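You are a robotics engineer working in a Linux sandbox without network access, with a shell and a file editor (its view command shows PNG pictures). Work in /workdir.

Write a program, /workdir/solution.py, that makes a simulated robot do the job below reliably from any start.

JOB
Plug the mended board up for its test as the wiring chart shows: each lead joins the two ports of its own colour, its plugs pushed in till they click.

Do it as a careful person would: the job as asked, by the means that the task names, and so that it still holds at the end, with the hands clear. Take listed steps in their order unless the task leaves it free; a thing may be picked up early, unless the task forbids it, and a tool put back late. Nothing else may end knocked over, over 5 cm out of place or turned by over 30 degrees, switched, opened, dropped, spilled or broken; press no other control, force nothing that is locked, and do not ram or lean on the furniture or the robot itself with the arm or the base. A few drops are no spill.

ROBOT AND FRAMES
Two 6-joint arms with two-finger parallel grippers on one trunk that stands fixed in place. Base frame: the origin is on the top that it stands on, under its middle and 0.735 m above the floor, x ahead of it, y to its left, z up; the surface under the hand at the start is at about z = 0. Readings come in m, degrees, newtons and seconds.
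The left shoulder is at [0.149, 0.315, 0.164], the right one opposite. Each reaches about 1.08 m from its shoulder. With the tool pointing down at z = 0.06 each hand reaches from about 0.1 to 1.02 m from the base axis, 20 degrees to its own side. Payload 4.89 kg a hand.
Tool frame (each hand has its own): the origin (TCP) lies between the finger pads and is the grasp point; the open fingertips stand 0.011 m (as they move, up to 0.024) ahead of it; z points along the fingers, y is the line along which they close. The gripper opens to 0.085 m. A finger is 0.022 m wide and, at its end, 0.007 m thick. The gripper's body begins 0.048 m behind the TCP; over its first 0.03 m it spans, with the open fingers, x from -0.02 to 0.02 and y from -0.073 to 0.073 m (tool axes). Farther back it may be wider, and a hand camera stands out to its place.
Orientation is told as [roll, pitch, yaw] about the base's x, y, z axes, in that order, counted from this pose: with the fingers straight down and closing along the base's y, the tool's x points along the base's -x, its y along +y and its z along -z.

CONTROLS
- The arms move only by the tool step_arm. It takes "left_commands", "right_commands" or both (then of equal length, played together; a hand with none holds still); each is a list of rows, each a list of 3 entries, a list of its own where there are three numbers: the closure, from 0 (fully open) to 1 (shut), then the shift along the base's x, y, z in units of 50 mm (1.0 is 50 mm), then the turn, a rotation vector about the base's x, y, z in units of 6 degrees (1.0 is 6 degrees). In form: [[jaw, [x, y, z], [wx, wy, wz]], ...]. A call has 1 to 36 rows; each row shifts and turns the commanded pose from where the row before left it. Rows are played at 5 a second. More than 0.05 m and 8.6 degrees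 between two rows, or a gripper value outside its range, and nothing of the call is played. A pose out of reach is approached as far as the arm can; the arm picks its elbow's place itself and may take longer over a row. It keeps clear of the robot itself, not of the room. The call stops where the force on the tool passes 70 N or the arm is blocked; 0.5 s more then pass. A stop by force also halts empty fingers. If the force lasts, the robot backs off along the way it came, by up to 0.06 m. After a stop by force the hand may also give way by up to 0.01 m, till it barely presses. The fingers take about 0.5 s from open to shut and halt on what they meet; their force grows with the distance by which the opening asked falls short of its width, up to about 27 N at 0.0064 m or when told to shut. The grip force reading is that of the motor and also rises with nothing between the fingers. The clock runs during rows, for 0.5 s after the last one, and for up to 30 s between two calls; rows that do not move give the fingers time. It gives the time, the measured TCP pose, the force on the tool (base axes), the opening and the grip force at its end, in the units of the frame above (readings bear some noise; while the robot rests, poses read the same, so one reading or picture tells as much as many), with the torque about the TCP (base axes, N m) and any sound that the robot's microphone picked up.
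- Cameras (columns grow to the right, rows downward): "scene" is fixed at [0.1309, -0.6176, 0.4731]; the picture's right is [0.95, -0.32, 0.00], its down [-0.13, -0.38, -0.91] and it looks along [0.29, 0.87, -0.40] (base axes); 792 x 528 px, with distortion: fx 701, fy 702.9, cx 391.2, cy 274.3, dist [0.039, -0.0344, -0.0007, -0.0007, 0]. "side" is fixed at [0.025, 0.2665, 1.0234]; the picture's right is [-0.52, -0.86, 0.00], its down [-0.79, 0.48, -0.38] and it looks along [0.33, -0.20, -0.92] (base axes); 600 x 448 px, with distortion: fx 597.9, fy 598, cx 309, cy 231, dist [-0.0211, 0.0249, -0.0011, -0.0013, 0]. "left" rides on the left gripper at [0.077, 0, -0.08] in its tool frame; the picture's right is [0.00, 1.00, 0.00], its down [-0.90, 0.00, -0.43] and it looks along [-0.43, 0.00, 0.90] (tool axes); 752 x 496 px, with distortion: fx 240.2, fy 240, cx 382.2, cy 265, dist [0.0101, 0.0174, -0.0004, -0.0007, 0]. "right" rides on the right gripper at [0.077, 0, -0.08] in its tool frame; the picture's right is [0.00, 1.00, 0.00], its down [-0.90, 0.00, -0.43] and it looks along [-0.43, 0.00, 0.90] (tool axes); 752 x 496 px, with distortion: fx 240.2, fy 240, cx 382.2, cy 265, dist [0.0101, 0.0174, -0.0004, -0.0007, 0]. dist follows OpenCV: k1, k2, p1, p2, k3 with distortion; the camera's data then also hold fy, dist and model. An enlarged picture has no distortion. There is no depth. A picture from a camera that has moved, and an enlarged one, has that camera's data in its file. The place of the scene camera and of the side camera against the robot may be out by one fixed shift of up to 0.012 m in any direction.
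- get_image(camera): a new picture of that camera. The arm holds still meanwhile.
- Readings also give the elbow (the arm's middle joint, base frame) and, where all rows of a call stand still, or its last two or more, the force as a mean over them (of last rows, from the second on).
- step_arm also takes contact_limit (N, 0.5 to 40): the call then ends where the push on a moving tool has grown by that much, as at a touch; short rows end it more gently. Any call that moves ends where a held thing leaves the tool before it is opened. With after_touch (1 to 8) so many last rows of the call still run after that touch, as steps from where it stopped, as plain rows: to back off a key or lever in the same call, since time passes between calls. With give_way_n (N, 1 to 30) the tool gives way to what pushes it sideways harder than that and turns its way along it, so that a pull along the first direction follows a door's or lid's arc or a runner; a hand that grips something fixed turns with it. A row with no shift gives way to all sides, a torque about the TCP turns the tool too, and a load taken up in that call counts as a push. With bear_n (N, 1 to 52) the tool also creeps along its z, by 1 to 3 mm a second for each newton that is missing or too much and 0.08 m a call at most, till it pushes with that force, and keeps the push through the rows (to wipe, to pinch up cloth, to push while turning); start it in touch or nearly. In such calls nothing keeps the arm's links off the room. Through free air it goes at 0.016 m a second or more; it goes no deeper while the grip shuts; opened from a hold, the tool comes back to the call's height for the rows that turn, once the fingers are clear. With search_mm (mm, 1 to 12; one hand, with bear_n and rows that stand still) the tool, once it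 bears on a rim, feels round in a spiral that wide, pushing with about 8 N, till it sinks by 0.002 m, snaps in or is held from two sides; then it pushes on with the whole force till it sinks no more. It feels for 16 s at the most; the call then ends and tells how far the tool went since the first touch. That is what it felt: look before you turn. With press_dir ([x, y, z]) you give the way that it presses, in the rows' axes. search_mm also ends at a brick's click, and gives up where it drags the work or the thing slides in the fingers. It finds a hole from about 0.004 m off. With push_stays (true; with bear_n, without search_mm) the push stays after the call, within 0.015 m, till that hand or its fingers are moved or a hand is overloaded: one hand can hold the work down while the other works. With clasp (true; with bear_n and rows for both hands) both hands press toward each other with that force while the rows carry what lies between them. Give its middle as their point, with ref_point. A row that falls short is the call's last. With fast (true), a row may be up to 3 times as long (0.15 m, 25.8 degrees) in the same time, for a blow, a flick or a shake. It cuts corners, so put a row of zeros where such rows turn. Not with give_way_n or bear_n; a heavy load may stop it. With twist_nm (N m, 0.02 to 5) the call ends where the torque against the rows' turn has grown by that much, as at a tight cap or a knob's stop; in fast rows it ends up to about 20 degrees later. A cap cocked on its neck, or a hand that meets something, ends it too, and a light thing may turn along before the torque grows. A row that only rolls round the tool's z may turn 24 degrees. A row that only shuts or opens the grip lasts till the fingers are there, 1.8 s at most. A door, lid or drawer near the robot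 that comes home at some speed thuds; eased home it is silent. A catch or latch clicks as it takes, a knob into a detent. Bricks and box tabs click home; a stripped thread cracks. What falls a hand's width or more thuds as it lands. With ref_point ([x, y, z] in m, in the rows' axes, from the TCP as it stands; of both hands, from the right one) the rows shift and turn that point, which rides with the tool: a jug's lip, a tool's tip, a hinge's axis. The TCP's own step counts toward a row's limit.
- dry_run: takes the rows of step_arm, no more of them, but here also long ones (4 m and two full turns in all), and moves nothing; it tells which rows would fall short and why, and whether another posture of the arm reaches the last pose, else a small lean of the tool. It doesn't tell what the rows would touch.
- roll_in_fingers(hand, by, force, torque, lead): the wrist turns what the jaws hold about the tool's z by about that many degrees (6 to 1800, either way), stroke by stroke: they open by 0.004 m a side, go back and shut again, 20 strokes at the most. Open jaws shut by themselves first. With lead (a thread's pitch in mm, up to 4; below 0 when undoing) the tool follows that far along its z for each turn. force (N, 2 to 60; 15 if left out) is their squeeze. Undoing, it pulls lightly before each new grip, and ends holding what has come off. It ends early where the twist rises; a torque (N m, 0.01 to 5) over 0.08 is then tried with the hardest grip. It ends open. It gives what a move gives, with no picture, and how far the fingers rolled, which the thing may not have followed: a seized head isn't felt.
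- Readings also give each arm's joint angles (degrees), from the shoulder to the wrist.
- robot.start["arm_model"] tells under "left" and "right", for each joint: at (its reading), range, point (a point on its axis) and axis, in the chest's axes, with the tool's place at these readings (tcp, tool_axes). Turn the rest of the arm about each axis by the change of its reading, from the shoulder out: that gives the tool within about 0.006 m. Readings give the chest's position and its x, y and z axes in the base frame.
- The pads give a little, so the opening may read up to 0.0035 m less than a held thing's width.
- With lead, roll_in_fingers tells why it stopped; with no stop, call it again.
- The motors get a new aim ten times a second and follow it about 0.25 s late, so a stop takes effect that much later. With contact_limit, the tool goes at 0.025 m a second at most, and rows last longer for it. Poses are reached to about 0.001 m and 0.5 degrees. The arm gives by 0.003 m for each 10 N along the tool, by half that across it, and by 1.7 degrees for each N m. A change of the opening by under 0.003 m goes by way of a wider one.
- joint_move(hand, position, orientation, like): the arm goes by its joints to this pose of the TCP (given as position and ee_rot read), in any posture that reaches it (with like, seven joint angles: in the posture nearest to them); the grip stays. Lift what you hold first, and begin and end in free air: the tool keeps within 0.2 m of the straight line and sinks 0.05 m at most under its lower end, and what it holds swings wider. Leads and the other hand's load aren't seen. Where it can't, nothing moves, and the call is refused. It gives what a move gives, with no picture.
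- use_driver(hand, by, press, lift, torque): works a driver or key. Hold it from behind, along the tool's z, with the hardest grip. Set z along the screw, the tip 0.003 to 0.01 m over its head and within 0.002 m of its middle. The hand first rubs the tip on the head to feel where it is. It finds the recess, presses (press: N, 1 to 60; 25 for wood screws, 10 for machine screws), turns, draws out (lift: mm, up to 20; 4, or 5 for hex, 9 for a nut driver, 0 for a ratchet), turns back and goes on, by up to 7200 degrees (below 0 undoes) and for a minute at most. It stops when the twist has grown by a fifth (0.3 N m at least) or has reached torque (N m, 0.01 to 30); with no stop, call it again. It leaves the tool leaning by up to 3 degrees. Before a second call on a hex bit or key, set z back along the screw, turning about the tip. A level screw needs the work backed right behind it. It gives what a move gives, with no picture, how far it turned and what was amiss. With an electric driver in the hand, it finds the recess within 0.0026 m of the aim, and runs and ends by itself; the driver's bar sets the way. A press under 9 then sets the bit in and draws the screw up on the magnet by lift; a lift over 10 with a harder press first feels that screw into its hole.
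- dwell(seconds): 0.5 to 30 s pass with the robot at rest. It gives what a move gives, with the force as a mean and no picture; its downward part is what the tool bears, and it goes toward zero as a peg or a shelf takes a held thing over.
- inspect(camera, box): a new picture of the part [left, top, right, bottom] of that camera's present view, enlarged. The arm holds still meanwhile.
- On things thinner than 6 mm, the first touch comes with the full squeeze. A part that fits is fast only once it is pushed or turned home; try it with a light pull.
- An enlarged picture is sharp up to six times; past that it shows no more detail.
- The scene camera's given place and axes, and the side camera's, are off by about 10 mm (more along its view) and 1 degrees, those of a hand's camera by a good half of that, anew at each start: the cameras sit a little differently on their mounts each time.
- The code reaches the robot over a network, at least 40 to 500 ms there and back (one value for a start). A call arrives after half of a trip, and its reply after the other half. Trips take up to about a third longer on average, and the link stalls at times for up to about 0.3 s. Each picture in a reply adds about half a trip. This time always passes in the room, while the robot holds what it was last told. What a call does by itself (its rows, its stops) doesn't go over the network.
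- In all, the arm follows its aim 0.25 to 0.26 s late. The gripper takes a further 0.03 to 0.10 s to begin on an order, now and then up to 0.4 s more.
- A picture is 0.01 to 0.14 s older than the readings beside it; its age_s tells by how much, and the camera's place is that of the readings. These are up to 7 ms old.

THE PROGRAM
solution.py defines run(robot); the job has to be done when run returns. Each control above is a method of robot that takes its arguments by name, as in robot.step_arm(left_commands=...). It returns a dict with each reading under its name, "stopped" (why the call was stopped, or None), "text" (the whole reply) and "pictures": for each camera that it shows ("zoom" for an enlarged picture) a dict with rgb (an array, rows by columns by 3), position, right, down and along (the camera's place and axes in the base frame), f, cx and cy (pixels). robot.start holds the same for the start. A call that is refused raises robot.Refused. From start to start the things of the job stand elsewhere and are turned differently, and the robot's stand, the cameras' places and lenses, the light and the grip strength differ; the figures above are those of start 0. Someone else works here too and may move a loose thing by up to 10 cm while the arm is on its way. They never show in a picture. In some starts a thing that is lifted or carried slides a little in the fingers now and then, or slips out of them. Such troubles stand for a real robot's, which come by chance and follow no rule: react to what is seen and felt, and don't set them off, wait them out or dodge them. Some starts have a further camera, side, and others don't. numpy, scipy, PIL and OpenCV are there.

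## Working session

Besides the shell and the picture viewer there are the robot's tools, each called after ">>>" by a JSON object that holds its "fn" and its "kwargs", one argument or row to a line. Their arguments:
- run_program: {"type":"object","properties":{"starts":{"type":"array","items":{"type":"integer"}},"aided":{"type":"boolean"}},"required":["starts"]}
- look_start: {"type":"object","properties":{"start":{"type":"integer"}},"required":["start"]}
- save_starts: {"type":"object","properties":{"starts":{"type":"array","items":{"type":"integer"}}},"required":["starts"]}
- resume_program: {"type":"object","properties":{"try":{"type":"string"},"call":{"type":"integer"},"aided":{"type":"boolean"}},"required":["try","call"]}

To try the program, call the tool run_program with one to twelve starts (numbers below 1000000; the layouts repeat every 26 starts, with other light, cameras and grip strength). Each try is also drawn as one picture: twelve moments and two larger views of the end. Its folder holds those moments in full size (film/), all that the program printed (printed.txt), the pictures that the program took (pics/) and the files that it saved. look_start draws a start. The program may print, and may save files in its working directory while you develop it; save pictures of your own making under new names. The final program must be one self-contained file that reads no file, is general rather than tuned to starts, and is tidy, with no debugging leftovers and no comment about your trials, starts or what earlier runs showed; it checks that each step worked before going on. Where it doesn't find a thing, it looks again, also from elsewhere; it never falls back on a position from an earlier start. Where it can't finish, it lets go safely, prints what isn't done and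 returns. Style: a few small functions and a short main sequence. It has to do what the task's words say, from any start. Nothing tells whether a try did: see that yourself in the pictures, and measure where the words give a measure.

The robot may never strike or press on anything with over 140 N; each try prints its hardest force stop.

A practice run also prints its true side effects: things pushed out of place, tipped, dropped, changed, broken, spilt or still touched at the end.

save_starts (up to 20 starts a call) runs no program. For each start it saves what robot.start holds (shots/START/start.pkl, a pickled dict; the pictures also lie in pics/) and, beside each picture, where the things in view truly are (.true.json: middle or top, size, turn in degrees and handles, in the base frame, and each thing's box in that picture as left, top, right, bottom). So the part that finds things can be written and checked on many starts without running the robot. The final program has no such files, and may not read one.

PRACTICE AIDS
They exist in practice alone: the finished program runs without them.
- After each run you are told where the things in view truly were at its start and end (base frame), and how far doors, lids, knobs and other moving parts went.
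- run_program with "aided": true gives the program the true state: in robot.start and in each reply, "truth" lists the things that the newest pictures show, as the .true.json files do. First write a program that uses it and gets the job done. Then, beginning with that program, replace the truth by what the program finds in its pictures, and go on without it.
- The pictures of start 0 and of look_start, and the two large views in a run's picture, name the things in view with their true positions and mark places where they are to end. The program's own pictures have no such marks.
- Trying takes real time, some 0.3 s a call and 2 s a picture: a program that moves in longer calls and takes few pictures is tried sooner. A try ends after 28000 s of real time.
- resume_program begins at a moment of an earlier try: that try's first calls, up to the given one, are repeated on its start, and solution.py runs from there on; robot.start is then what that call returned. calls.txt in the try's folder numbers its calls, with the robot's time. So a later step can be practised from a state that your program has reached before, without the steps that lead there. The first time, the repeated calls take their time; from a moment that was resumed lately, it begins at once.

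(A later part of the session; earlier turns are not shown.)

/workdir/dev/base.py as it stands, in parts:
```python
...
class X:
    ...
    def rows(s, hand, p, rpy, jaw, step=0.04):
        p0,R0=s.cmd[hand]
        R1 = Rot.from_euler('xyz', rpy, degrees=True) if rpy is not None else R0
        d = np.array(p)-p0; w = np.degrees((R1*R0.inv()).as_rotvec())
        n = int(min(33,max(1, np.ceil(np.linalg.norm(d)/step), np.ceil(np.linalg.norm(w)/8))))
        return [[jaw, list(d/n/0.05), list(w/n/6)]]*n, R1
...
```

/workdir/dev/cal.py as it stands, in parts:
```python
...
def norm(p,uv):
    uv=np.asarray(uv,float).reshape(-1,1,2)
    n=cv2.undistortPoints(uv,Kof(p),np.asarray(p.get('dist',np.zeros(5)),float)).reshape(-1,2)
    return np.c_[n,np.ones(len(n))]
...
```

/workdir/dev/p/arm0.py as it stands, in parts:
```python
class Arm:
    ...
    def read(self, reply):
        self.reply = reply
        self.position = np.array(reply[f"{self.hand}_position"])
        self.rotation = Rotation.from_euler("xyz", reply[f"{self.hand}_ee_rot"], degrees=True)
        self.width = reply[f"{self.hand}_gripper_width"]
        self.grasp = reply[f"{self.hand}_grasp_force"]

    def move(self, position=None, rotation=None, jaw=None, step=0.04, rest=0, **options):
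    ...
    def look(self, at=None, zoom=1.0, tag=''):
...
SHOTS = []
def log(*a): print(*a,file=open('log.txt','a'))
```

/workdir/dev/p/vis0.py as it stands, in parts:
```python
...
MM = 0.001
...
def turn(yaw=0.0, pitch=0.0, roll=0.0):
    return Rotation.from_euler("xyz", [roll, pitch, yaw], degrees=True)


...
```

```bash
cd /workdir; cat dev/p/vis0.py dev/p/arm0.py - > solution.py <<'E'
import pickle
def run(robot):
    L,R=Arm(robot,'left'),Arm(robot,'right')
    R.move([0.35,-0.4,0.35])
    c=np.array([0.386,0.17,0.006]); Rm=turn(-9)
    g=c+Rm.apply([-0.006,0,0.0195])
    L.move(g+[0,0,0.15],Rm,jaw=0.6); L.move(g+[0,0,0.04]); L.move(g,step=0.01,contact_limit=12); L.move(jaw=1,rest=2)
    tip=L.rotation.inv().apply(c+Rm.apply([0.019,0,0])-L.position); tip[1]=0
    L.move(g+[0,0,0.05],step=0.02,rest=1)
    slot=np.array([0.44,0.104,0.0325])
    L.move(slot-tip+[-0.03,0,0.02],turn()); L.move(slot-tip+[-0.005,0,0],rest=1)
    log('--- tiny moves')
    for k in range(8): L.move(L.aim[0]+[0,0.0003*(-1)**k,0])
    def held():
        T=L.look(L.position+L.rotation.apply([0.004,0,-0.018]),4,tag='held').picture['truth']
        t=min([t for t in T if t['name']=='red plug'],key=lambda t:np.linalg.norm(t['centre']-L.position))
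        log('   truth',t['centre'],t['yaw'],t['tilt'],(L.rotation.inv().apply(t['centre']-L.position)*1000).round(1))
    for dy,dz,pitch in [(0,0,0),(2,0,0),(0,2,0),(0,-2,0),(-3,2,0),(3,-3,0),(0,4,0),(0,0,7),(1,-2,-7),(0,0,12),(0,0,-12)]:
        log('---',dy,dz,pitch)
        Rm=turn(0,pitch)
        L.move(slot+[-0.003,dy*MM,dz*MM]-Rm.apply(tip),Rm,rest=1)
        L.read(robot.step_arm(left_commands=[[1,[0,0,0],[0,0,0]]]*3,bear_n=16,search_mm=5,press_dir=[1,0,0]))
        log(L.reply['time_s'],L.position,L.reply['left_contact_force'],L.reply['stopped'],[l for l in L.reply['text'].split('\n') if not l.startswith(('left_','right_','chest','time_s')) and 'joints allow' not in l])
        L.aim=L.position,L.rotation
        held()
        L.move(L.position+[-0.014,0,0],step=0.004)
    pickle.dump(SHOTS,open('shots.pkl','wb'))
E
```

```text
(no output)
```

>>> {"fn": "run_program", "kwargs": {
  "starts": [1],
  "aided": true
}}

```text
start 1: the program ran to its end; ended at 124 s after 60 calls; force stops 0; side effects: rig mains lead b is still touched; picture: runs/013_start1/film.png
truly, at the start (base frame, m): blue lead middle [0.271, 0.096, 0.003]; blue plug middle [0.367, 0.126, 0.006], turned -87.0 degrees; blue plug middle [0.37, 0.074, 0.006], turned -87.0 degrees; green lead middle [0.223, 0.346, 0.003]; green plug middle [0.298, 0.414, 0.006], turned -63.0 degrees; green plug middle [0.322, 0.368, 0.006], turned -62.0 degrees; yellow lead middle [0.301, -0.13, 0.003]; yellow plug middle [0.389, -0.081, 0.006], turned -76.0 degrees; yellow plug middle [0.402, -0.132, 0.006], turned -76.0 degrees; red lead middle [0.294, 0.212, 0.003]; red plug middle [0.394, 0.221, 0.006], turned -99.0 degrees; red plug middle [0.386, 0.17, 0.006], turned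 -99.0 degrees; wiring chart middle [0.649, 0.153, 0.133], turned -90.0 degrees; new copper stator middle [0.46, 0.715, 0.019], turned -90.0 degrees; red scrap tray middle [0.37, 0.595, 0.014], turned -90.0 degrees; blue relay middle [0.375, -0.25, 0.014], turned -90.0 degrees
truly, at the end (base frame, m): blue lead middle [0.271, 0.096, 0.003]; blue plug middle [0.367, 0.126, 0.006], turned -87.0 degrees; blue plug middle [0.37, 0.074, 0.006], turned -87.0 degrees; green lead middle [0.223, 0.346, 0.003]; green plug middle [0.298, 0.414, 0.006], turned -63.0 degrees; green plug middle [0.322, 0.368, 0.006], turned -62.0 degrees; yellow lead middle [0.301, -0.13, 0.003]; yellow plug middle [0.389, -0.081, 0.006], turned -76.0 degrees; yellow plug middle [0.402, -0.132, 0.006], turned -76.0 degrees; red lead middle [0.313, 0.141, 0.009]; red plug middle [0.397, 0.22, 0.006], turned -64.0 degrees; red plug middle [0.415, 0.103, 0.031], turned -90.0 degrees; wiring chart middle [0.649, 0.153, 0.133], turned -90.0 degrees; white block capacitor middle [0.375, -0.32, 0.018], turned -90.0 degrees; finned heat sink middle [0.265, -0.305, 0.02], turned -90.0 degrees; blue relay middle [0.375, -0.25, 0.014], turned -90.0 degrees
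```

```bash
cd /workdir; sed -n '9,200p' runs/013_start1/log.txt | cut -c1-330
```

```text
--- tiny moves
MV 16.5 [0.4095 0.1043 0.0529] [-1.7  0.   1.1] [0.1 0.  0.1] 0.018 True [-0.3, -0.6, -0.5] []
MV 17.5 [0.4095 0.104  0.0529] [-2.   0.1  1.2] [0.1 0.  0. ] 0.018 True [-0.8, 0.3, -0.4] []
MV 18.5 [0.4095 0.1043 0.0529] [-1.  -0.5  1.1] [0.1 0.  0. ] 0.018 True [-0.5, 0.4, -0.6] []
MV 19.4 [0.4095 0.104  0.0529] [-1.  -0.2  1.1] [0.1 0.  0. ] 0.018 True [-0.1, 0.2, 0.3] []
MV 20.4 [0.4095 0.1043 0.0529] [-1.  -0.5  1.1] [0.1 0.  0. ] 0.018 True [-0.7, 0.6, 0.1] []
MV 21.4 [0.4095 0.104  0.0529] [-1.  -0.2  1.1] [0.1 0.  0. ] 0.018 True [0.1, 0.7, 0.1] []
MV 22.4 [0.4095 0.1043 0.0529] [-1.1 -0.4  0.2] [0.1 0.  0. ] 0.018 True [1.2, 0.5, 1.0] []
MV 23.3 [0.4095 0.104  0.0529] [-1.1 -0.1  0.2] [0.1 0.  0. ] 0.018 True [0.3, -0.9, 1.0] []
--- 0 0 0
MV 24.5 [0.4115 0.104  0.0529] [-0.4 -1.   0.2] [0.1 0.  0.1] 0.018 True [0.5, -0.6, -0.4] []
28.7 [0.4234 0.1035 0.0537] [-2.0, -0.2, -0.4] stopped in row 3 (left hand): it sank and bears again, or is held from two sides; the commanded pose is now the measured one ['the left tool went since the first touch: [0.0072, 0.0003, 0.0007]', 'heard: snap', 'stopped in row 3 (left hand): it sank and bears again, or is held from 
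   truth [0.429, 0.104, 0.033] -90.0 86 [  6.5   0.3 -20.4]
MV 30.7 [0.4094 0.1035 0.0537] [ 0.6  0.4 -0.2] [0.2 0.4 0.1] 0.018 True [-0.7, -0.1, -0.1] ['heard: pop']
--- 2 0 0
MV 31.9 [0.4115 0.106  0.0529] [0.7 0.2 0.2] [0.1 0.2 0.2] 0.018 True [-0.6, -0.4, -0.1] []
37.2 [0.4239 0.104  0.0543] [-1.5, 0.4, -0.3] stopped in row 3 (left hand): it sank and bears again, or is held from two sides; the commanded pose is now the measured one ['the left tool went since the first touch: [0.0086, -0.0022, 0.0008]', 'heard: snap', 'stopped in row 3 (left hand): it sank and bears again, or is held from 
   truth [0.429, 0.104, 0.033] -90.0 85 [  6.7   0.2 -20.8]
MV 39.2 [0.4099 0.104  0.0543] [-0.2  0.5 -0.1] [0. 0. 0.] 0.018 True [0.0, -0.5, 0.0] ['heard: pop']
--- 0 2 0
MV 40.4 [0.4115 0.104  0.0549] [ 0.2  0.3 -0.4] [ 0.2 -0.  -0.1] 0.018 True [0.5, -0.6, 0.3] []
44.3 [0.4234 0.1044 0.0542] [-1.5, -0.2, -0.3] stopped in row 3 (left hand): it sank and bears again, or is held from two sides; the commanded pose is now the measured one ['the left tool went since the first touch: [0.0068, 0.0, 0.0007]', 'heard: snap', 'stopped in row 3 (left hand): it sank and bears again, or is held from two
   truth [0.429, 0.104, 0.034] -90.0 84 [  6.6  -0.2 -19.9]
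MV 46.3 [0.4094 0.1044 0.0542] [-0.1  0.4  0.3] [0. 0. 0.] 0.018 True [-1.0, 0.0, -0.7] ['heard: pop']
--- 0 -2 0
MV 47.5 [0.4115 0.104  0.0509] [-0.5  0.4 -0.2] [-0.1  0.   0. ] 0.018 True [-0.1, 0.1, -0.1] []
53.6 [0.4234 0.104  0.0543] [-1.4, 0.3, 0.3] stopped in row 3 (left hand): it sank and bears again, or is held from two sides; the commanded pose is now the measured one ['the left tool went since the first touch: [0.008, -0.0007, 0.0036]', 'heard: snap', 'stopped in row 3 (left hand): it sank and bears again, or is held from tw
   truth [0.429, 0.104, 0.034] -90.0 84 [  6.6   0.  -20. ]
MV 55.6 [0.4094 0.104  0.0543] [ 0.  -0.4  0.2] [0. 0. 0.] 0.018 True [-0.6, -0.1, 0.3] ['heard: pop']
--- -3 2 0
MV 56.7 [0.4115 0.101  0.0549] [-0.3 -0.5  0.1] [ 0.   0.  -0.2] 0.018 True [0.0, 0.1, -0.1] []
62.4 [0.4236 0.1037 0.0544] [-0.9, -1.1, 0.3] stopped in row 3 (left hand): it sank and bears again, or is held from two sides; the commanded pose is now the measured one ['the left tool went since the first touch: [0.0082, 0.0025, -0.0004]', 'heard: snap', 'stopped in row 3 (left hand): it sank and bears again, or is held from 
   truth [0.429, 0.104, 0.034] -90.0 84 [  6.5   0.1 -20.1]
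MV 64.4 [0.4096 0.1037 0.0544] [-0.2 -0.1 -0.5] [0. 0. 0.] 0.018 True [-0.2, 0.0, 0.8] ['heard: pop']
--- 3 -3 0
MV 65.6 [0.4115 0.107  0.0499] [-0.2 -0.1  0.4] [ 0.2  0.2 -0. ] 0.018 True [-0.5, -0.2, -0.1] []
71.8 [0.4231 0.1042 0.0541] [-1.5, -0.7, 0.3] stopped in row 3 (left hand): it sank and bears again, or is held from two sides; the commanded pose is now the measured one ['the left tool went since the first touch: [0.008, -0.0026, 0.0039]', 'heard: snap', 'stopped in row 3 (left hand): it sank and bears again, or is held from t
   truth [0.429, 0.104, 0.033] -90.0 85 [  6.8  -0.2 -20.8]
MV 73.8 [0.4091 0.1042 0.0541] [-0.1  0.2  0.7] [-0.   0.  -0.1] 0.018 True [-0.7, 0.0, -0.2] ['heard: pop']
--- 0 4 0
MV 75.0 [0.4115 0.104  0.0569] [-0.2 -0.1  0.2] [-0.2 -0.1  0.2] 0.018 True [0.4, 0.0, -0.5] []
80.5 [0.4237 0.1044 0.055 ] [-1.4, 0.6, -0.9] stopped in row 3 (left hand): it sank and bears again, or is held from two sides; the commanded pose is now the measured one ['the left tool went since the first touch: [0.0086, 0.0, -0.0019]', 'heard: snap', 'stopped in row 3 (left hand): it sank and bears again, or is held from two
   truth [0.428, 0.104, 0.034] -90.0 82 [  5.8  -0.  -20.6]
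MV 82.5 [0.4097 0.1044 0.055 ] [-0.2  0.4  0.2] [-0.1  0.1 -0.1] 0.018 True [-0.4, -0.3, -0.4] ['heard: pop']
--- 0 0 7
MV 83.6 [0.4141 0.104  0.0558] [-0.   0.4  0.2] [-0.2  0.2 -0.1] 0.018 True [-0.7, -0.3, -0.4] []
90.4 [0.426  0.1044 0.0592] [-0.9, 0.6, -0.8] stopped in row 3 (left hand): it sank and bears again, or is held from two sides; the commanded pose is now the measured one ['the left tool went since the first touch: [0.0072, -0.0003, 0.0024]', 'stopped in row 3 (left hand): it sank and bears again, or is held from two sides; the 
   truth [0.426, 0.104, 0.038] -90.0 71 [  5.8  -0.2 -20.4]
MV 92.4 [0.412  0.1044 0.0592] [ 0.   0.6 -0.1] [ 0.   0.1 -0. ] 0.018 True [-0.1, -0.4, -0.3] []
--- 1 -2 -7
MV 93.9 [0.4092 0.105  0.0476] [-0.3 -0.6 -0.3] [0.1 0.  0. ] 0.018 True [0.6, -0.1, -0.6] []
100.0 [0.4211 0.1038 0.0516] [-1.1, -1.2, -0.8] stopped in row 3 (left hand): it sank and bears again, or is held from two sides; the commanded pose is now the measured one ['the left tool went since the first touch: [0.0083, -0.0011, 0.0045]', 'heard: snap', 'stopped in row 3 (left hand): it sank and bears again, or is held fro
   truth [0.429, 0.104, 0.032] -90.0 91 [  6.3  -0.1 -20.2]
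MV 102.0 [0.4071 0.1038 0.0516] [-0.3  0.2 -0.6] [-0.  -0.1 -0. ] 0.018 True [-0.2, -0.4, -0.3] ['heard: pop']
--- 0 0 12
MV 103.6 [0.4163 0.104  0.0578] [-0.3  0.9  0.1] [ 0.1 -0.  -0.1] 0.018 True [-0.6, 0.9, -1.0] []
113.3 [0.4276 0.1036 0.0606] [-2.6, 0.5, 1.4] stopped in row 3 (left hand): it sank and bears again, or is held from two sides; the commanded pose is now the measured one ['the left tool went since the first touch: [0.0057, -0.0005, 0.002]', 'stopped in row 3 (left hand): it sank and bears again, or is held from two sides; the c
   truth [0.426, 0.104, 0.039] -90.0 67 [  6.    0.4 -20.8]
MV 115.3 [0.4136 0.1036 0.0606] [ 0.5 -0.5 -0.3] [-0.   0.1  0. ] 0.018 True [-0.6, -0.8, 0.2] []
--- 0 0 -12
MV 117.2 [0.4078 0.104  0.0471] [ 0.6  0.1 -0. ] [0.  0.2 0. ] 0.018 True [-0.7, -0.1, -0.1] []
121.7 [0.4191 0.1043 0.0496] [-0.2, 0.5, 0.5] stopped in row 3 (left hand): it sank and bears again, or is held from two sides; the commanded pose is now the measured one ['the left tool went since the first touch: [0.0065, -0.0001, 0.0018]', 'heard: snap', 'stopped in row 3 (left hand): it sank and bears again, or is held from 
   truth [0.428, 0.104, 0.03] -90.0 96 [  5.8  -0.3 -20.7]
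MV 123.7 [0.4051 0.1043 0.0496] [ 0.4 -1.2  0.2] [-0.  -0.1  0.1] 0.018 True [0.6, 0.9, -0.6] ['heard: pop']
```

```bash
cd /workdir; cat > dev/p/a_vision.py <<'E'
"""Plugs four coloured leads into the test board, each between the two ports of its own colour.

The left arm does the work. Its camera first finds the ports and, from several sides, its own place on the hand.
Loose plugs are moved out of the way before a lead is laid over their place. Lengths are in m, angles in degrees.
"""
from collections import namedtuple
from itertools import combinations, product

import cv2
import numpy as np
from scipy.ndimage import gaussian_filter1d, map_coordinates, maximum_filter
from scipy.optimize import least_squares
from scipy.spatial.transform import Rotation

MM = 0.001
X, Y, Z = np.eye(3)
COLOURS = {"yellow": (49, 10, 0.56), "red": (1, 16, 0.38), "green": (136, 28, 0.27), "blue": (218, 22, 0.33)}

LABEL_Z, LABEL_BACK, LABEL_HALF = 0.044, 0.0100, (0.0061, 0.0130)
SLOT_Z = 0.0325
PLUG_Z = 0.006

Plug = namedtuple("Plug", "colour middle yaw score")


def turn(yaw=0.0, pitch=0.0, roll=0.0):
    return Rotation.from_euler("xyz", [roll, pitch, yaw], degrees=True)


def grid(*ranges):
    return np.stack(np.meshgrid(*ranges, indexing="ij"), -1).reshape(-1, len(ranges)).astype(float)


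def apart(a, b):
    """Horizontal distance between points."""
    return np.linalg.norm(np.asarray(a)[..., :2] - np.asarray(b)[..., :2], axis=-1)


# ---------------------------------------------------------------- pictures

class View:
    """A picture of the hand camera. `mount` is the camera's shift and turn against its nominal place."""

    def __init__(self, picture, mount):
        self.picture, self.rgb = picture, picture["rgb"].astype(np.float32)
        self.set_mount(mount)

    def set_mount(self, mount):
        p = self.picture
        axes = Rotation.from_matrix(np.array([p["right"], p["down"], p["along"]]).T)
        self.origin = p["position"] + axes.apply(mount[:3])
        self.axes = (axes * Rotation.from_rotvec(mount[3:])).as_matrix()
        return self

    def project(self, points):
        p = self.picture
        local = (np.asarray(points) - self.origin) @ self.axes
        x, y = np.moveaxis(local[..., :2] / np.maximum(local[..., 2:], MM), -1, 0)
        k1, k2, p1, p2, k3 = p.get("dist", np.zeros(5))
        r = np.minimum(x * x + y * y, 6.0)
        gain = 1 + r * (k1 + r * (k2 + r * k3))
        x, y = x * gain + 2 * p1 * x * y + p2 * (r + 2 * x * x), y * gain + 2 * p2 * x * y + p1 * (r + 2 * y * y)
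        return np.stack([p["cx"] + p["f"] * x, p["cy"] + p.get("fy", p["f"]) * y], -1)

    def sample(self, image, points):
        return sample(image, self.project(points)[..., ::-1])

    def from_above(self, corner, size, z):
        """The level plane at height z as a picture of one pixel a millimetre; rows run along x, columns along y."""
        points = grid(corner[0] + np.arange(size[0]) * MM, corner[1] + np.arange(size[1]) * MM, [z])
        pixels = self.project(points).reshape(*size, 2).astype(np.float32)
        return cv2.remap(self.rgb, pixels, None, cv2.INTER_LINEAR)


def sample(image, places):
    return map_coordinates(image, np.moveaxis(places, -1, 0), order=1)


def colour_mask(rgb, colour):
    middle, spread, least = COLOURS[colour]
    hue, saturation, value = cv2.split(cv2.cvtColor(rgb, cv2.COLOR_RGB2HSV))
    return ((abs((hue - middle + 180) % 360 - 180) < spread) & (saturation > least) & (value > 25)).astype(np.float32)


def box_mean(image, rows, columns):
    """Mean of the image over a range of row and column offsets from each pixel."""
    n = max(map(abs, rows + columns))
    kernel = np.zeros((2 * n + 1, 2 * n + 1), np.float32)
    kernel[n + rows[0]:n + rows[1] + 1, n + columns[0]:n + columns[1] + 1] = 1
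    return cv2.filter2D(image, -1, kernel / kernel.sum())


# ---------------------------------------------------------------- finding the ports

def find_labels(view, corner=(0.2, -0.45), size=(480, 1250)):
    """White port labels as (colour, middle), the clearest first."""
    top = view.from_above(corner, size, LABEL_Z)
    white = top.min(2) / max(np.percentile(view.rgb.min(2), 60), 1)
    label = box_mean(white, (-6, 6), (-13, 13))
    around = [box_mean(white, *box) for box in
              (((-6, 6), (15, 18)), ((-6, 6), (-18, -15)), ((-11, -8), (-13, 13)), ((8, 10), (-13, 13)))]
    contrast = (label - np.mean(around, 0)) * (label > 1.1 * np.max(around, 0)) * (np.min(around, 0) > 0.01)
    peaks = np.argwhere((contrast == maximum_filter(contrast, 21)) & (contrast > 0.3))
    front = box_mean(top, (-12, -8), (-11, 11))
    masks = {colour: colour_mask(front, colour) for colour in COLOURS}
    return [(colour, np.r_[corner + at * MM, LABEL_Z]) for at in sorted(peaks, key=lambda at: -contrast[tuple(at)])
            for colour in COLOURS if masks[colour][tuple(at)]]


def find_label_row(view):
    """The labels of all ports, two of each colour in one row, from right to left; None if they aren't all seen."""
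    labels = find_labels(view)
    for (_, a), (_, b) in combinations(labels, 2):
        row = [(colour, p) for colour, p in labels if abs(np.cross(b - a, p - a)[2]) < 4 * MM * apart(a, b)]
        row = [label for colour in COLOURS for label in [label for label in row if label[0] == colour][:2]]
        if len(row) == 2 * len(COLOURS):
            return sorted(row, key=lambda label: label[1][1])
    return None


def label_middle(view, guess):
    """The exact middle of a label from its four edges, or None where it isn't seen well."""
    white, middle, shifts = view.rgb.min(2), guess.copy(), np.arange(-20, 21) * 0.1 * MM
    for axis, other, half, length in ((X, Y, *LABEL_HALF), (Y, X, *LABEL_HALF[::-1])):
        edges = []
        for inward in (axis, -axis):
            points = middle + (shifts - half)[:, None, None] * inward + np.linspace(-0.8, 0.8, 21)[:, None] * length * other
            rise = gaussian_filter1d(view.sample(white, points).mean(1), 3, order=1, mode="nearest")
            edges.append(shifts[rise.argmax()] if rise.max() > 1 else np.inf)
        if abs(sum(edges)) > 1.5 * MM:
            return None
        middle += (edges[0] - edges[1]) / 2 * axis
    return middle


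def fit_mount(sightings, mount, labels):
    """Camera mount and label places that best explain the sightings (view, label index, pixel), and the misses."""
    def unpack(q):
        return q[:6], np.c_[q[6:].reshape(-1, 2), labels[:, 2]]

    def misses(q):
        new_mount, places = unpack(q)
        for view in {view for view, _, _ in sightings}:
            view.set_mount(new_mount)
        return np.r_[np.ravel([view.project(places[i]) - pixel for view, i, pixel in sightings]),
                     10 * (places - labels).ravel()]

    fit = least_squares(misses, np.r_[mount, labels[:, :2].ravel()], loss="soft_l1", f_scale=0.3, x_scale=MM)
    return *unpack(fit.x), abs(misses(fit.x)[:2 * len(sightings)])


def calibrate(views, row):
    """Camera mount and label places from views of the board; None if the views don't agree."""
    colours, labels = [colour for colour, _ in row], np.array([place for _, place in row])
    corner, size = labels.min(0)[:2] - 0.06, (np.ptp(labels, axis=0)[:2] / MM + 120).astype(int)
    sightings = [(view, i, view.project(seen)) for view in views for colour, seen in find_labels(view, corner, size)
                 for i, place in enumerate(labels)
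                 if colour == colours[i] and apart(seen, place) < 0.03 and apart(seen, view.origin) < view.origin[2]]
    if len(sightings) < 16:
        return None
    mount, _, _ = fit_mount(sightings, np.zeros(6), labels)
    row = find_label_row(views[0].set_mount(mount))
    if row is None:
        return None
    labels = np.array([place for _, place in row])
    for _ in range(2):
        sightings = [(view, i, view.project(seen)) for view in views for i, place in enumerate(labels)
                     if (seen := label_middle(view.set_mount(mount), place)) is not None]
        if len(sightings) < 20:
            return None
        mount, labels, misses = fit_mount(sightings, mount, labels)
    return (mount, labels, misses) if np.median(misses) < 0.4 else None


# ---------------------------------------------------------------- finding the plugs

PLUG_INSIDE = grid(np.linspace(-13.5, 13.5, 7), np.linspace(-7.5, 7.5, 4))
PLUG_OUTSIDE = np.r_[grid(np.linspace(-12, 12, 6), [-11.5, 11.5]), grid([-17.5, 17.5], np.linspace(-7, 7, 4))]
PLUG_TIP, PLUG_BOOT = grid([17.5, 19, 20.5], [-2, 0, 2]), grid([-20.5, -19, -17.5], [-1, 0, 1])


def laid_out(points, poses):
    """Points of a plug's plan for each of the poses (row, column, yaw)."""
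    turned = np.exp(1j * np.radians(poses[:, 2:])) * (points[:, 0] + 1j * points[:, 1])
    return poses[:, None, :2] + np.stack([turned.real, turned.imag], -1)


def find_plugs(view, colours, corner, size, z=PLUG_Z):
    """Plugs lying at height z: a coloured body with a bright tip before it and a dark boot behind it."""
    top, found = view.from_above(corner, size, z), []
    light = top.min(2) / max(np.median(top.min(2)[top.min(2) > 0]) if top.any() else 1, 1)
    for colour in colours:
        mask = colour_mask(top, colour)
        mask *= 1 - cv2.dilate(cv2.erode(mask, np.ones((38, 38))), np.ones((70, 70)))
        soft = cv2.GaussianBlur(mask, None, 1.5)

        def score(poses):
            inside, outside, tip, boot = (sample(image, laid_out(points, poses)).mean(1) for image, points in (
                (soft, PLUG_INSIDE), (soft, PLUG_OUTSIDE), (light, PLUG_TIP), (light, PLUG_BOOT)))
            return inside - 0.6 * outside + 0.4 * np.clip(tip - boot, -1, 1)

        cores = 2 * np.argwhere(box_mean(mask, (-5, 5), (-5, 5))[::2, ::2] > 0.6)
        poses = np.array([[*core, yaw] for core in cores for yaw in range(-180, 180, 12)], float).reshape(-1, 3)
        scores = score(poses)
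        while len(poses) and scores.max() > 0.55:
            best = poses[scores.argmax()]
            for scale in (1, 0.5, 0.25):
                near = best + scale * grid(range(-2, 3), range(-2, 3), range(-8, 9, 2))
                best = near[score(near).argmax()]
            found.append(Plug(colour, np.r_[corner + best[:2] * MM, z], (best[2] + 180) % 360 - 180, score(best[None])[0]))
            scores[apart(poses, best) < 16] = 0
    return sorted(found, key=lambda plug: -plug.score)
E
cp dev/p/a_vision.py dev/v.py
cat > dev/t_plug.py <<'E'
import sys,pickle,time; sys.path[:0]=['dev']
from v import *
np.set_printoptions(linewidth=250,suppress=True)
def tplugs(T):
    out=[]
    for t in T:
        if t['name'].endswith(' plug'):
            a=t['yaw']+90; out.append((t['name'][:-5],np.array(t['centre']),a))
    return out
def cmp(F,T):
    o=''
    for p in F:
        c=p.middle+turn(p.yaw).apply([.004,0,0])
        m=[t for t in tplugs(T) if t[0]==p.colour and apart(t[1],c)<.012]
        if m: e=turn(-p.yaw).apply(c-m[0][1])*1000; o+=f" {p.colour[0]}({e[0]:.1f},{e[1]:.1f},{(p.yaw-m[0][2]+180)%360-180:.0f}|{p.score:.2f})"
        else: o+=f" FALSE-{p.colour[0]}({c[0]:.3f},{c[1]:.3f}|{p.score:.2f})"
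    return o
if __name__=='__main__':
  M={}
  for d in sys.argv[1:]:
    S=pickle.load(open(d+'/shots.pkl','rb'))
    V=[View(s,np.zeros(6)) for s in S if s['tag'] in('first','cal')]
    t=time.time(); row=find_label_row(V[0]); m,pl,mi=calibrate(V,row); M[d]=m
    print(d,(m[:3]*1000).round(2),np.degrees(m[3:]).round(2),pl.mean(0).round(4),((pl[:,1]-pl[:,1].mean())*1000).round(1),len(mi)//2,np.median(mi).round(2),round(time.time()-t,1))
    for sub in ([0,1,2,3,7,8],[0,1,2,4,6,3]):
        m2,pl2,mi=calibrate([View(V[i].picture,np.zeros(6)) for i in sub],row); print('    sub',((m2-m)[:3]*1000).round(2),np.degrees((m2-m)[3:]).round(2),abs(pl2-pl).max().round(4))
    face,yc=pl[:,0].mean()-.01,pl[:,1].mean()
    for s in S:
        if s['tag'] in('survey','close'):
            t=time.time()
            if s['tag']=='survey': F=find_plugs(View(s,m),COLOURS,np.array([0.08,yc-.42]),(int((face-.08)/MM),840))
            else:
                v=View(s,m); c=v.origin+v.axes[:,2]*0
                g=s['tcp']+s['rot']@[-.05,0,0]; F=find_plugs(v,COLOURS,g[:2]-.07,(140,140))
            print('  ',s['tag'],round(time.time()-t,1),cmp(F,s['truth']))
  pickle.dump(M,open('dev/mounts.pkl','wb'))
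E
python3 dev/t_plug.py runs/011*
```

```text
runs/011_start1 [2.27 6.36 0.77] [ 0.02 -0.34  0.32] [0.4497 0.1704 0.044 ] [-254.9 -149.9  -65.9  -21.9   22.    66.   149.9  254.7] 59 0.09 11.3
    sub [0.02 0.49 0.1 ] [ 0.12 -0.01  0.01] 0.0002
    sub [-0.21 -0.14  0.31] [-0.03  0.04  0.03] 0.0004
   survey 0.4  r(2.0,0.1,0|1.12) b(2.5,0.3,1|1.11) r(2.6,0.8,2|1.10) g(3.2,1.1,8|1.08) g(3.6,0.3,20|1.06) b(2.3,0.5,0|1.05) y(2.7,0.1,-6|0.94) y(2.6,0.6,-8|0.88) FALSE-g(0.302,0.361|0.64)
   close 0.1  y(2.9,0.8,-0|1.10) y(4.4,0.7,0|1.09) FALSE-r(0.452,-0.083|0.87) FALSE-r(0.452,-0.068|0.68)
   survey 0.4  r(2.9,0.8,2|1.12) r(2.2,0.1,0|1.12) b(2.5,0.5,0|1.11) g(3.1,0.9,8|1.10) b(2.5,-0.1,-0|1.07) g(3.5,1.7,14|1.06) y(3.5,0.4,-8|0.95) y(2.6,-0.1,-6|0.93) FALSE-g(0.306,0.363|0.75) FALSE-g(0.287,0.353|0.63)
   close 0.1  b(2.2,0.0,-0|1.11) b(2.3,1.3,0|1.09)
   survey 0.6  r(4.0,0.4,2|1.12) b(3.2,0.4,1|1.11) g(3.2,0.2,9|1.09) r(2.4,0.4,2|1.09) b(2.0,-0.6,-2|1.08) g(3.4,0.4,14|1.08) y(2.2,-0.5,-6|0.99) y(3.5,-0.6,-8|0.92) FALSE-g(0.306,0.363|0.74)
   close 0.1  r(2.2,0.7,0|1.11) b(2.6,0.5,0|1.10) r(5.0,1.2,4|1.09) FALSE-y(0.444,0.153|0.65) FALSE-b(0.447,0.233|0.56)
   survey 0.5  r(2.7,0.0,-1|1.14) r(3.2,-0.3,2|1.12) b(2.9,0.8,-2|1.11) g(2.9,0.7,9|1.09) b(2.5,-0.6,-2|1.08) g(3.4,1.7,12|1.07) y(2.2,0.0,-6|0.98) y(3.5,-0.1,-10|0.92) FALSE-g(0.282,0.409|0.82) FALSE-g(0.306,0.363|0.74) FALSE-g(0.287,0.353|0.63)
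runs/011_start2 [-1.43 -4.26 -6.94] [-0.2   0.37 -0.03] [0.4493 0.2198 0.044 ] [-254.9 -149.9  -66.   -22.1   22.    65.9  150.   255.1] 62 0.11 8.7
    sub [-0.06  0.12 -0.01] [ 0.03  0.01 -0.01] 0.0002
    sub [-0.11 -0.03  0.04] [-0.01  0.04 -0.03] 0.0002
   survey 0.6  b(3.0,0.1,1|1.15) b(2.2,-0.1,1|1.15) r(1.3,-0.4,3|1.07) r(2.4,0.3,4|1.06) y(1.9,0.3,-5|1.05) y(2.7,0.2,-6|1.04) g(3.1,1.4,10|1.03) g(0.4,-2.3,2|1.02) g(11.7,-1.2,51|0.75) FALSE-r(0.105,0.554|0.60)
   close 0.1  y(3.4,-0.0,-1|1.12) y(2.8,0.7,4|1.10)
   survey 0.7  b(1.5,-0.4,0|1.15) b(2.5,-0.1,2|1.13) r(1.1,-0.6,0|1.09) r(2.5,0.0,2|1.06) y(2.1,-0.8,-4|1.04) y(2.4,-0.9,-6|1.04) g(3.3,1.2,14|1.02) g(1.6,2.7,8|1.01) FALSE-r(0.099,0.556|0.61)
   close 0.1  b(2.4,0.5,1|1.12) b(1.9,0.5,2|1.10)
   survey 0.6  b(2.8,0.1,0|1.14) b(1.7,0.1,4|1.12) r(1.4,-0.1,2|1.08) r(2.7,0.2,3|1.06) y(2.9,-0.7,-4|1.05) y(2.6,-0.6,-4|1.04) g(2.3,1.0,13|1.03) g(3.0,2.4,14|1.01) FALSE-r(0.102,0.558|0.61)
   close 0.1  r(2.4,-0.0,0|1.12) r(5.3,0.5,8|1.09)
   survey 0.7  b(2.0,0.1,2|1.14) b(1.5,0.1,0|1.12) r(2.2,0.2,1|1.09) r(1.9,0.5,2|1.06) y(2.3,-0.4,-6|1.04) y(2.1,-0.6,-4|1.03) g(2.1,1.4,10|1.03) g(2.9,1.9,15|1.01) FALSE-r(0.106,0.551|0.61)
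   close 0.2  g(3.1,0.0,0|1.12) g(4.3,0.5,6|1.10) r(4.0,1.2,5|1.10)
   survey 0.7  b(1.8,-0.2,2|1.14) b(2.2,-0.1,2|1.12) r(1.9,-0.3,2|1.08) r(2.1,0.1,4|1.07) y(1.9,-0.8,-5|1.04) y(0.8,-1.0,1|1.04) g(2.1,0.5,11|1.03) g(1.0,-3.4,-0|1.02) g(10.8,-1.5,77|0.76) FALSE-r(0.105,0.554|0.61)
runs/011_start3 [ 0.61  0.47 -2.9 ] [-0.63  0.01  0.11] [0.3986 0.1696 0.044 ] [-255.3 -149.9  -65.9  -21.9   22.    66.   149.9  255.1] 57 0.15 10.4
    sub [-0.06 -0.26 -0.05] [-0.06  0.    0.02] 0.0001
    sub [-0.49  0.08  0.24] [ 0.03  0.18 -0.15] 0.0009
   survey 0.7  r(1.1,-0.6,2|1.07) b(1.6,-1.3,0|1.06) g(3.0,0.2,11|1.06) r(0.8,-0.6,0|1.03) g(2.9,1.5,12|1.03) b(1.6,-1.3,0|1.00) y(-0.2,-0.6,-4|1.00) y(-0.1,-1.0,-5|0.91) FALSE-r(0.093,0.536|0.60)
   close 0.2  y(3.5,-0.3,0|1.11) y(3.2,0.2,4|1.10) FALSE-r(0.405,-0.084|0.86) FALSE-r(0.403,-0.089|0.77)
   survey 0.7  b(1.6,-1.3,0|1.07) r(0.7,-0.5,2|1.06) r(0.9,-0.9,-1|1.06) g(3.3,0.2,11|1.05) g(2.4,1.5,11|1.03) b(1.6,-1.5,1|1.00) y(0.3,-1.0,-4|1.00) y(0.9,-1.2,-6|0.91) FALSE-r(0.095,0.535|0.59)
   close 0.4  b(2.6,-0.6,-0|1.12) FALSE-y(0.423,0.129|1.10) b(2.8,-0.5,4|1.10) FALSE-y(0.424,0.166|1.00) FALSE-y(0.422,0.116|0.88) FALSE-r(0.403,0.099|0.87) FALSE-y(0.408,0.166|0.85) FALSE-y(0.404,0.156|0.85) FALSE-y(0.426,0.158|0.84) FALSE-y(0.426,0.100|0.65)
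   survey 0.5  g(2.7,-0.3,8|1.06) b(1.8,-0.5,0|1.05) g(2.4,1.3,11|1.03) r(1.1,-0.6,2|1.02) r(1.1,-0.7,-0|1.02) y(0.3,-1.0,-4|0.99) b(4.0,0.1,168|0.97) y(0.8,-0.6,-4|0.91) FALSE-r(0.094,0.539|0.59)
   close 0.1  r(3.6,0.0,6|1.09) r(1.8,0.1,-0|1.08)
   survey 0.6  r(1.2,-0.0,1|1.07) r(0.8,-0.2,3|1.06) g(2.5,0.5,9|1.06) b(1.7,-0.0,-0|1.04) g(2.1,2.0,10|1.02) b(4.1,-0.4,168|0.99) y(0.3,-0.9,-2|0.98) y(1.0,-0.8,-6|0.91) FALSE-r(0.093,0.538|0.60)
   close 0.2  g(2.2,-0.3,0|1.11) g(2.9,0.7,6|1.09) FALSE-g(0.405,0.311|0.87) FALSE-g(0.400,0.324|0.71)
   survey 0.6  r(0.7,-0.5,4|1.08) r(1.0,-0.3,0|1.07) g(2.6,0.6,10|1.05) b(1.5,-0.5,0|1.04) g(2.0,0.4,11|1.04) y(0.5,-0.8,-4|1.01) b(3.9,0.3,168|0.99) y(0.9,-1.2,-6|0.89) FALSE-r(0.090,0.531|0.60)
runs/011_start4 [ 2.78 -1.27  1.67] [-0.1  -0.07  0.42] [0.3991 0.1694 0.044 ] [-254.7 -149.8  -65.9  -22.    22.    65.9  149.7  254.8] 59 0.11 11.6
    sub [ 0.1  -0.13 -0.02] [-0.03 -0.03 -0.01] 0.0002
    sub [-0.2   0.07 -0.54] [-0.01  0.06 -0.03] 0.0008
   survey 0.7  g(1.6,0.3,5|1.10) g(2.3,0.0,11|1.09) r(1.4,-0.3,2|1.09) b(1.6,-1.0,0|1.08) r(1.3,-0.5,2|1.05) y(0.8,-1.4,-6|1.02) b(1.2,-1.5,1|1.00) y(1.1,-1.0,-7|0.99) FALSE-r(0.096,0.538|0.59)
   close 0.2  y(1.9,-0.8,-1|1.11) y(4.7,-0.7,2|1.10) FALSE-y(0.399,0.017|1.05) FALSE-r(0.403,-0.093|0.88) FALSE-r(0.405,-0.101|0.71) FALSE-r(0.408,-0.082|0.70)
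   survey 0.7  g(2.2,-0.3,6|1.11) g(2.3,0.0,12|1.09) b(1.1,-0.8,0|1.09) r(1.6,-0.1,1|1.08) r(1.3,-0.5,2|1.04) y(1.1,-0.6,-3|1.01) b(1.2,-1.5,1|1.00) y(0.7,-0.8,-6|0.97) FALSE-r(0.094,0.536|0.59)
   close 0.4  b(2.5,-0.0,-1|1.11) b(2.3,-0.2,2|1.09) FALSE-y(0.409,0.170|1.03) FALSE-g(0.405,0.200|0.88) FALSE-y(0.405,0.142|0.83) FALSE-y(0.408,0.223|0.81) FALSE-r(0.406,0.102|0.80) FALSE-y(0.422,0.170|0.79) FALSE-y(0.405,0.135|0.71) FALSE-g(0.405,0.206|0.70) FALSE-y(0.425,0.217|0.63) FALSE-r(0.404,0.091|0.61) FALSE-y(0.413,0.128|0.58)
   survey 0.5  g(1.7,-0.0,6|1.10) g(2.4,-0.7,10|1.09) b(1.6,-1.0,0|1.08) r(1.6,-0.1,1|1.07) r(1.5,-0.4,2|1.05) y(0.9,-0.6,-4|1.02) b(1.4,-0.9,2|1.00) y(1.0,-0.6,-8|0.98) FALSE-r(0.093,0.533|0.61)
   close 0.1  r(3.1,0.2,0|1.12) r(2.2,0.3,0|1.11)
   survey 0.4  g(2.3,-1.2,9|1.10) b(1.1,-1.0,0|1.10) g(1.8,-0.0,4|1.09) r(1.8,-0.9,5|1.07) r(1.3,-0.5,3|1.05) y(0.9,-0.5,-3|1.00) y(0.7,-0.5,-6|0.99) b(1.6,-0.6,1|0.99) FALSE-r(0.098,0.538|0.62)
   close 0.1  g(4.0,-0.2,-0|1.12) r(3.7,-0.5,-2|1.10) g(6.4,1.4,148|1.06) FALSE-g(0.406,0.311|0.88) FALSE-g(0.402,0.324|0.77) FALSE-g(0.407,0.304|0.67)
   survey 0.4  g(2.1,-1.0,4|1.16) g(2.6,-1.2,4|1.13) r(1.5,-1.4,1|1.09) b(1.9,-1.2,0|1.08) r(2.3,-0.6,4|1.05) b(1.4,-0.9,2|1.04) y(1.4,-0.5,-4|1.01) y(0.9,-0.8,-6|0.97) FALSE-r(0.093,0.538|0.61)
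```

```bash
cd /workdir; cat > dev/t_geo.py <<'E'
import sys,pickle; sys.path[:0]=['dev']
from t_plug import *
M=pickle.load(open('dev/mounts.pkl','rb')); d='runs/011_start2'; m=M[d]
S=pickle.load(open(d+'/shots.pkl','rb')); ims=[]
for s in S:
    if s['tag']=='close':
        v=View(s,m); g=s['tcp']+s['rot']@[-.05,0,0]
        col,c,a=min(tplugs(s['truth']),key=lambda t:apart(t[1],g))
        for z in (0.012,):
            P=grid(np.arange(-30,30,.1),np.arange(-15,15,.1),[0])*MM
            im=cv2.remap(v.rgb,v.project(turn(a).apply(P)+[c[0],c[1],z]).reshape(600,300,2).astype(np.float32),None,cv2.INTER_CUBIC).clip(0,255).astype(np.uint8)[...,::-1].copy()
            for k in range(0,600,10): cv2.line(im,(0,k),(20 if k%50==0 else 8,k),(255,255,255) if k!=300 else (0,0,255))
            for k in range(0,300,10): cv2.line(im,(k,599),(k,580 if k%50==0 else 592),(255,255,255))
            ims.append(im); print(col,'cam offset',turn(-a).apply(v.origin-c).round(3))
h=[s for s in S if s['tag']=='held']
cv2.imwrite('dev/m1.png',np.hstack(ims+[cv2.resize(h[10]['rgb'][:,176:576,::-1],(483,600))]))
E
python3 dev/t_geo.py
```

```text
yellow cam offset [-0.032  0.002  0.178]
blue cam offset [-0.034 -0.002  0.179]
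red cam offset [-0.034 -0.002  0.176]
green cam offset [-0.035 -0.003  0.179]
```

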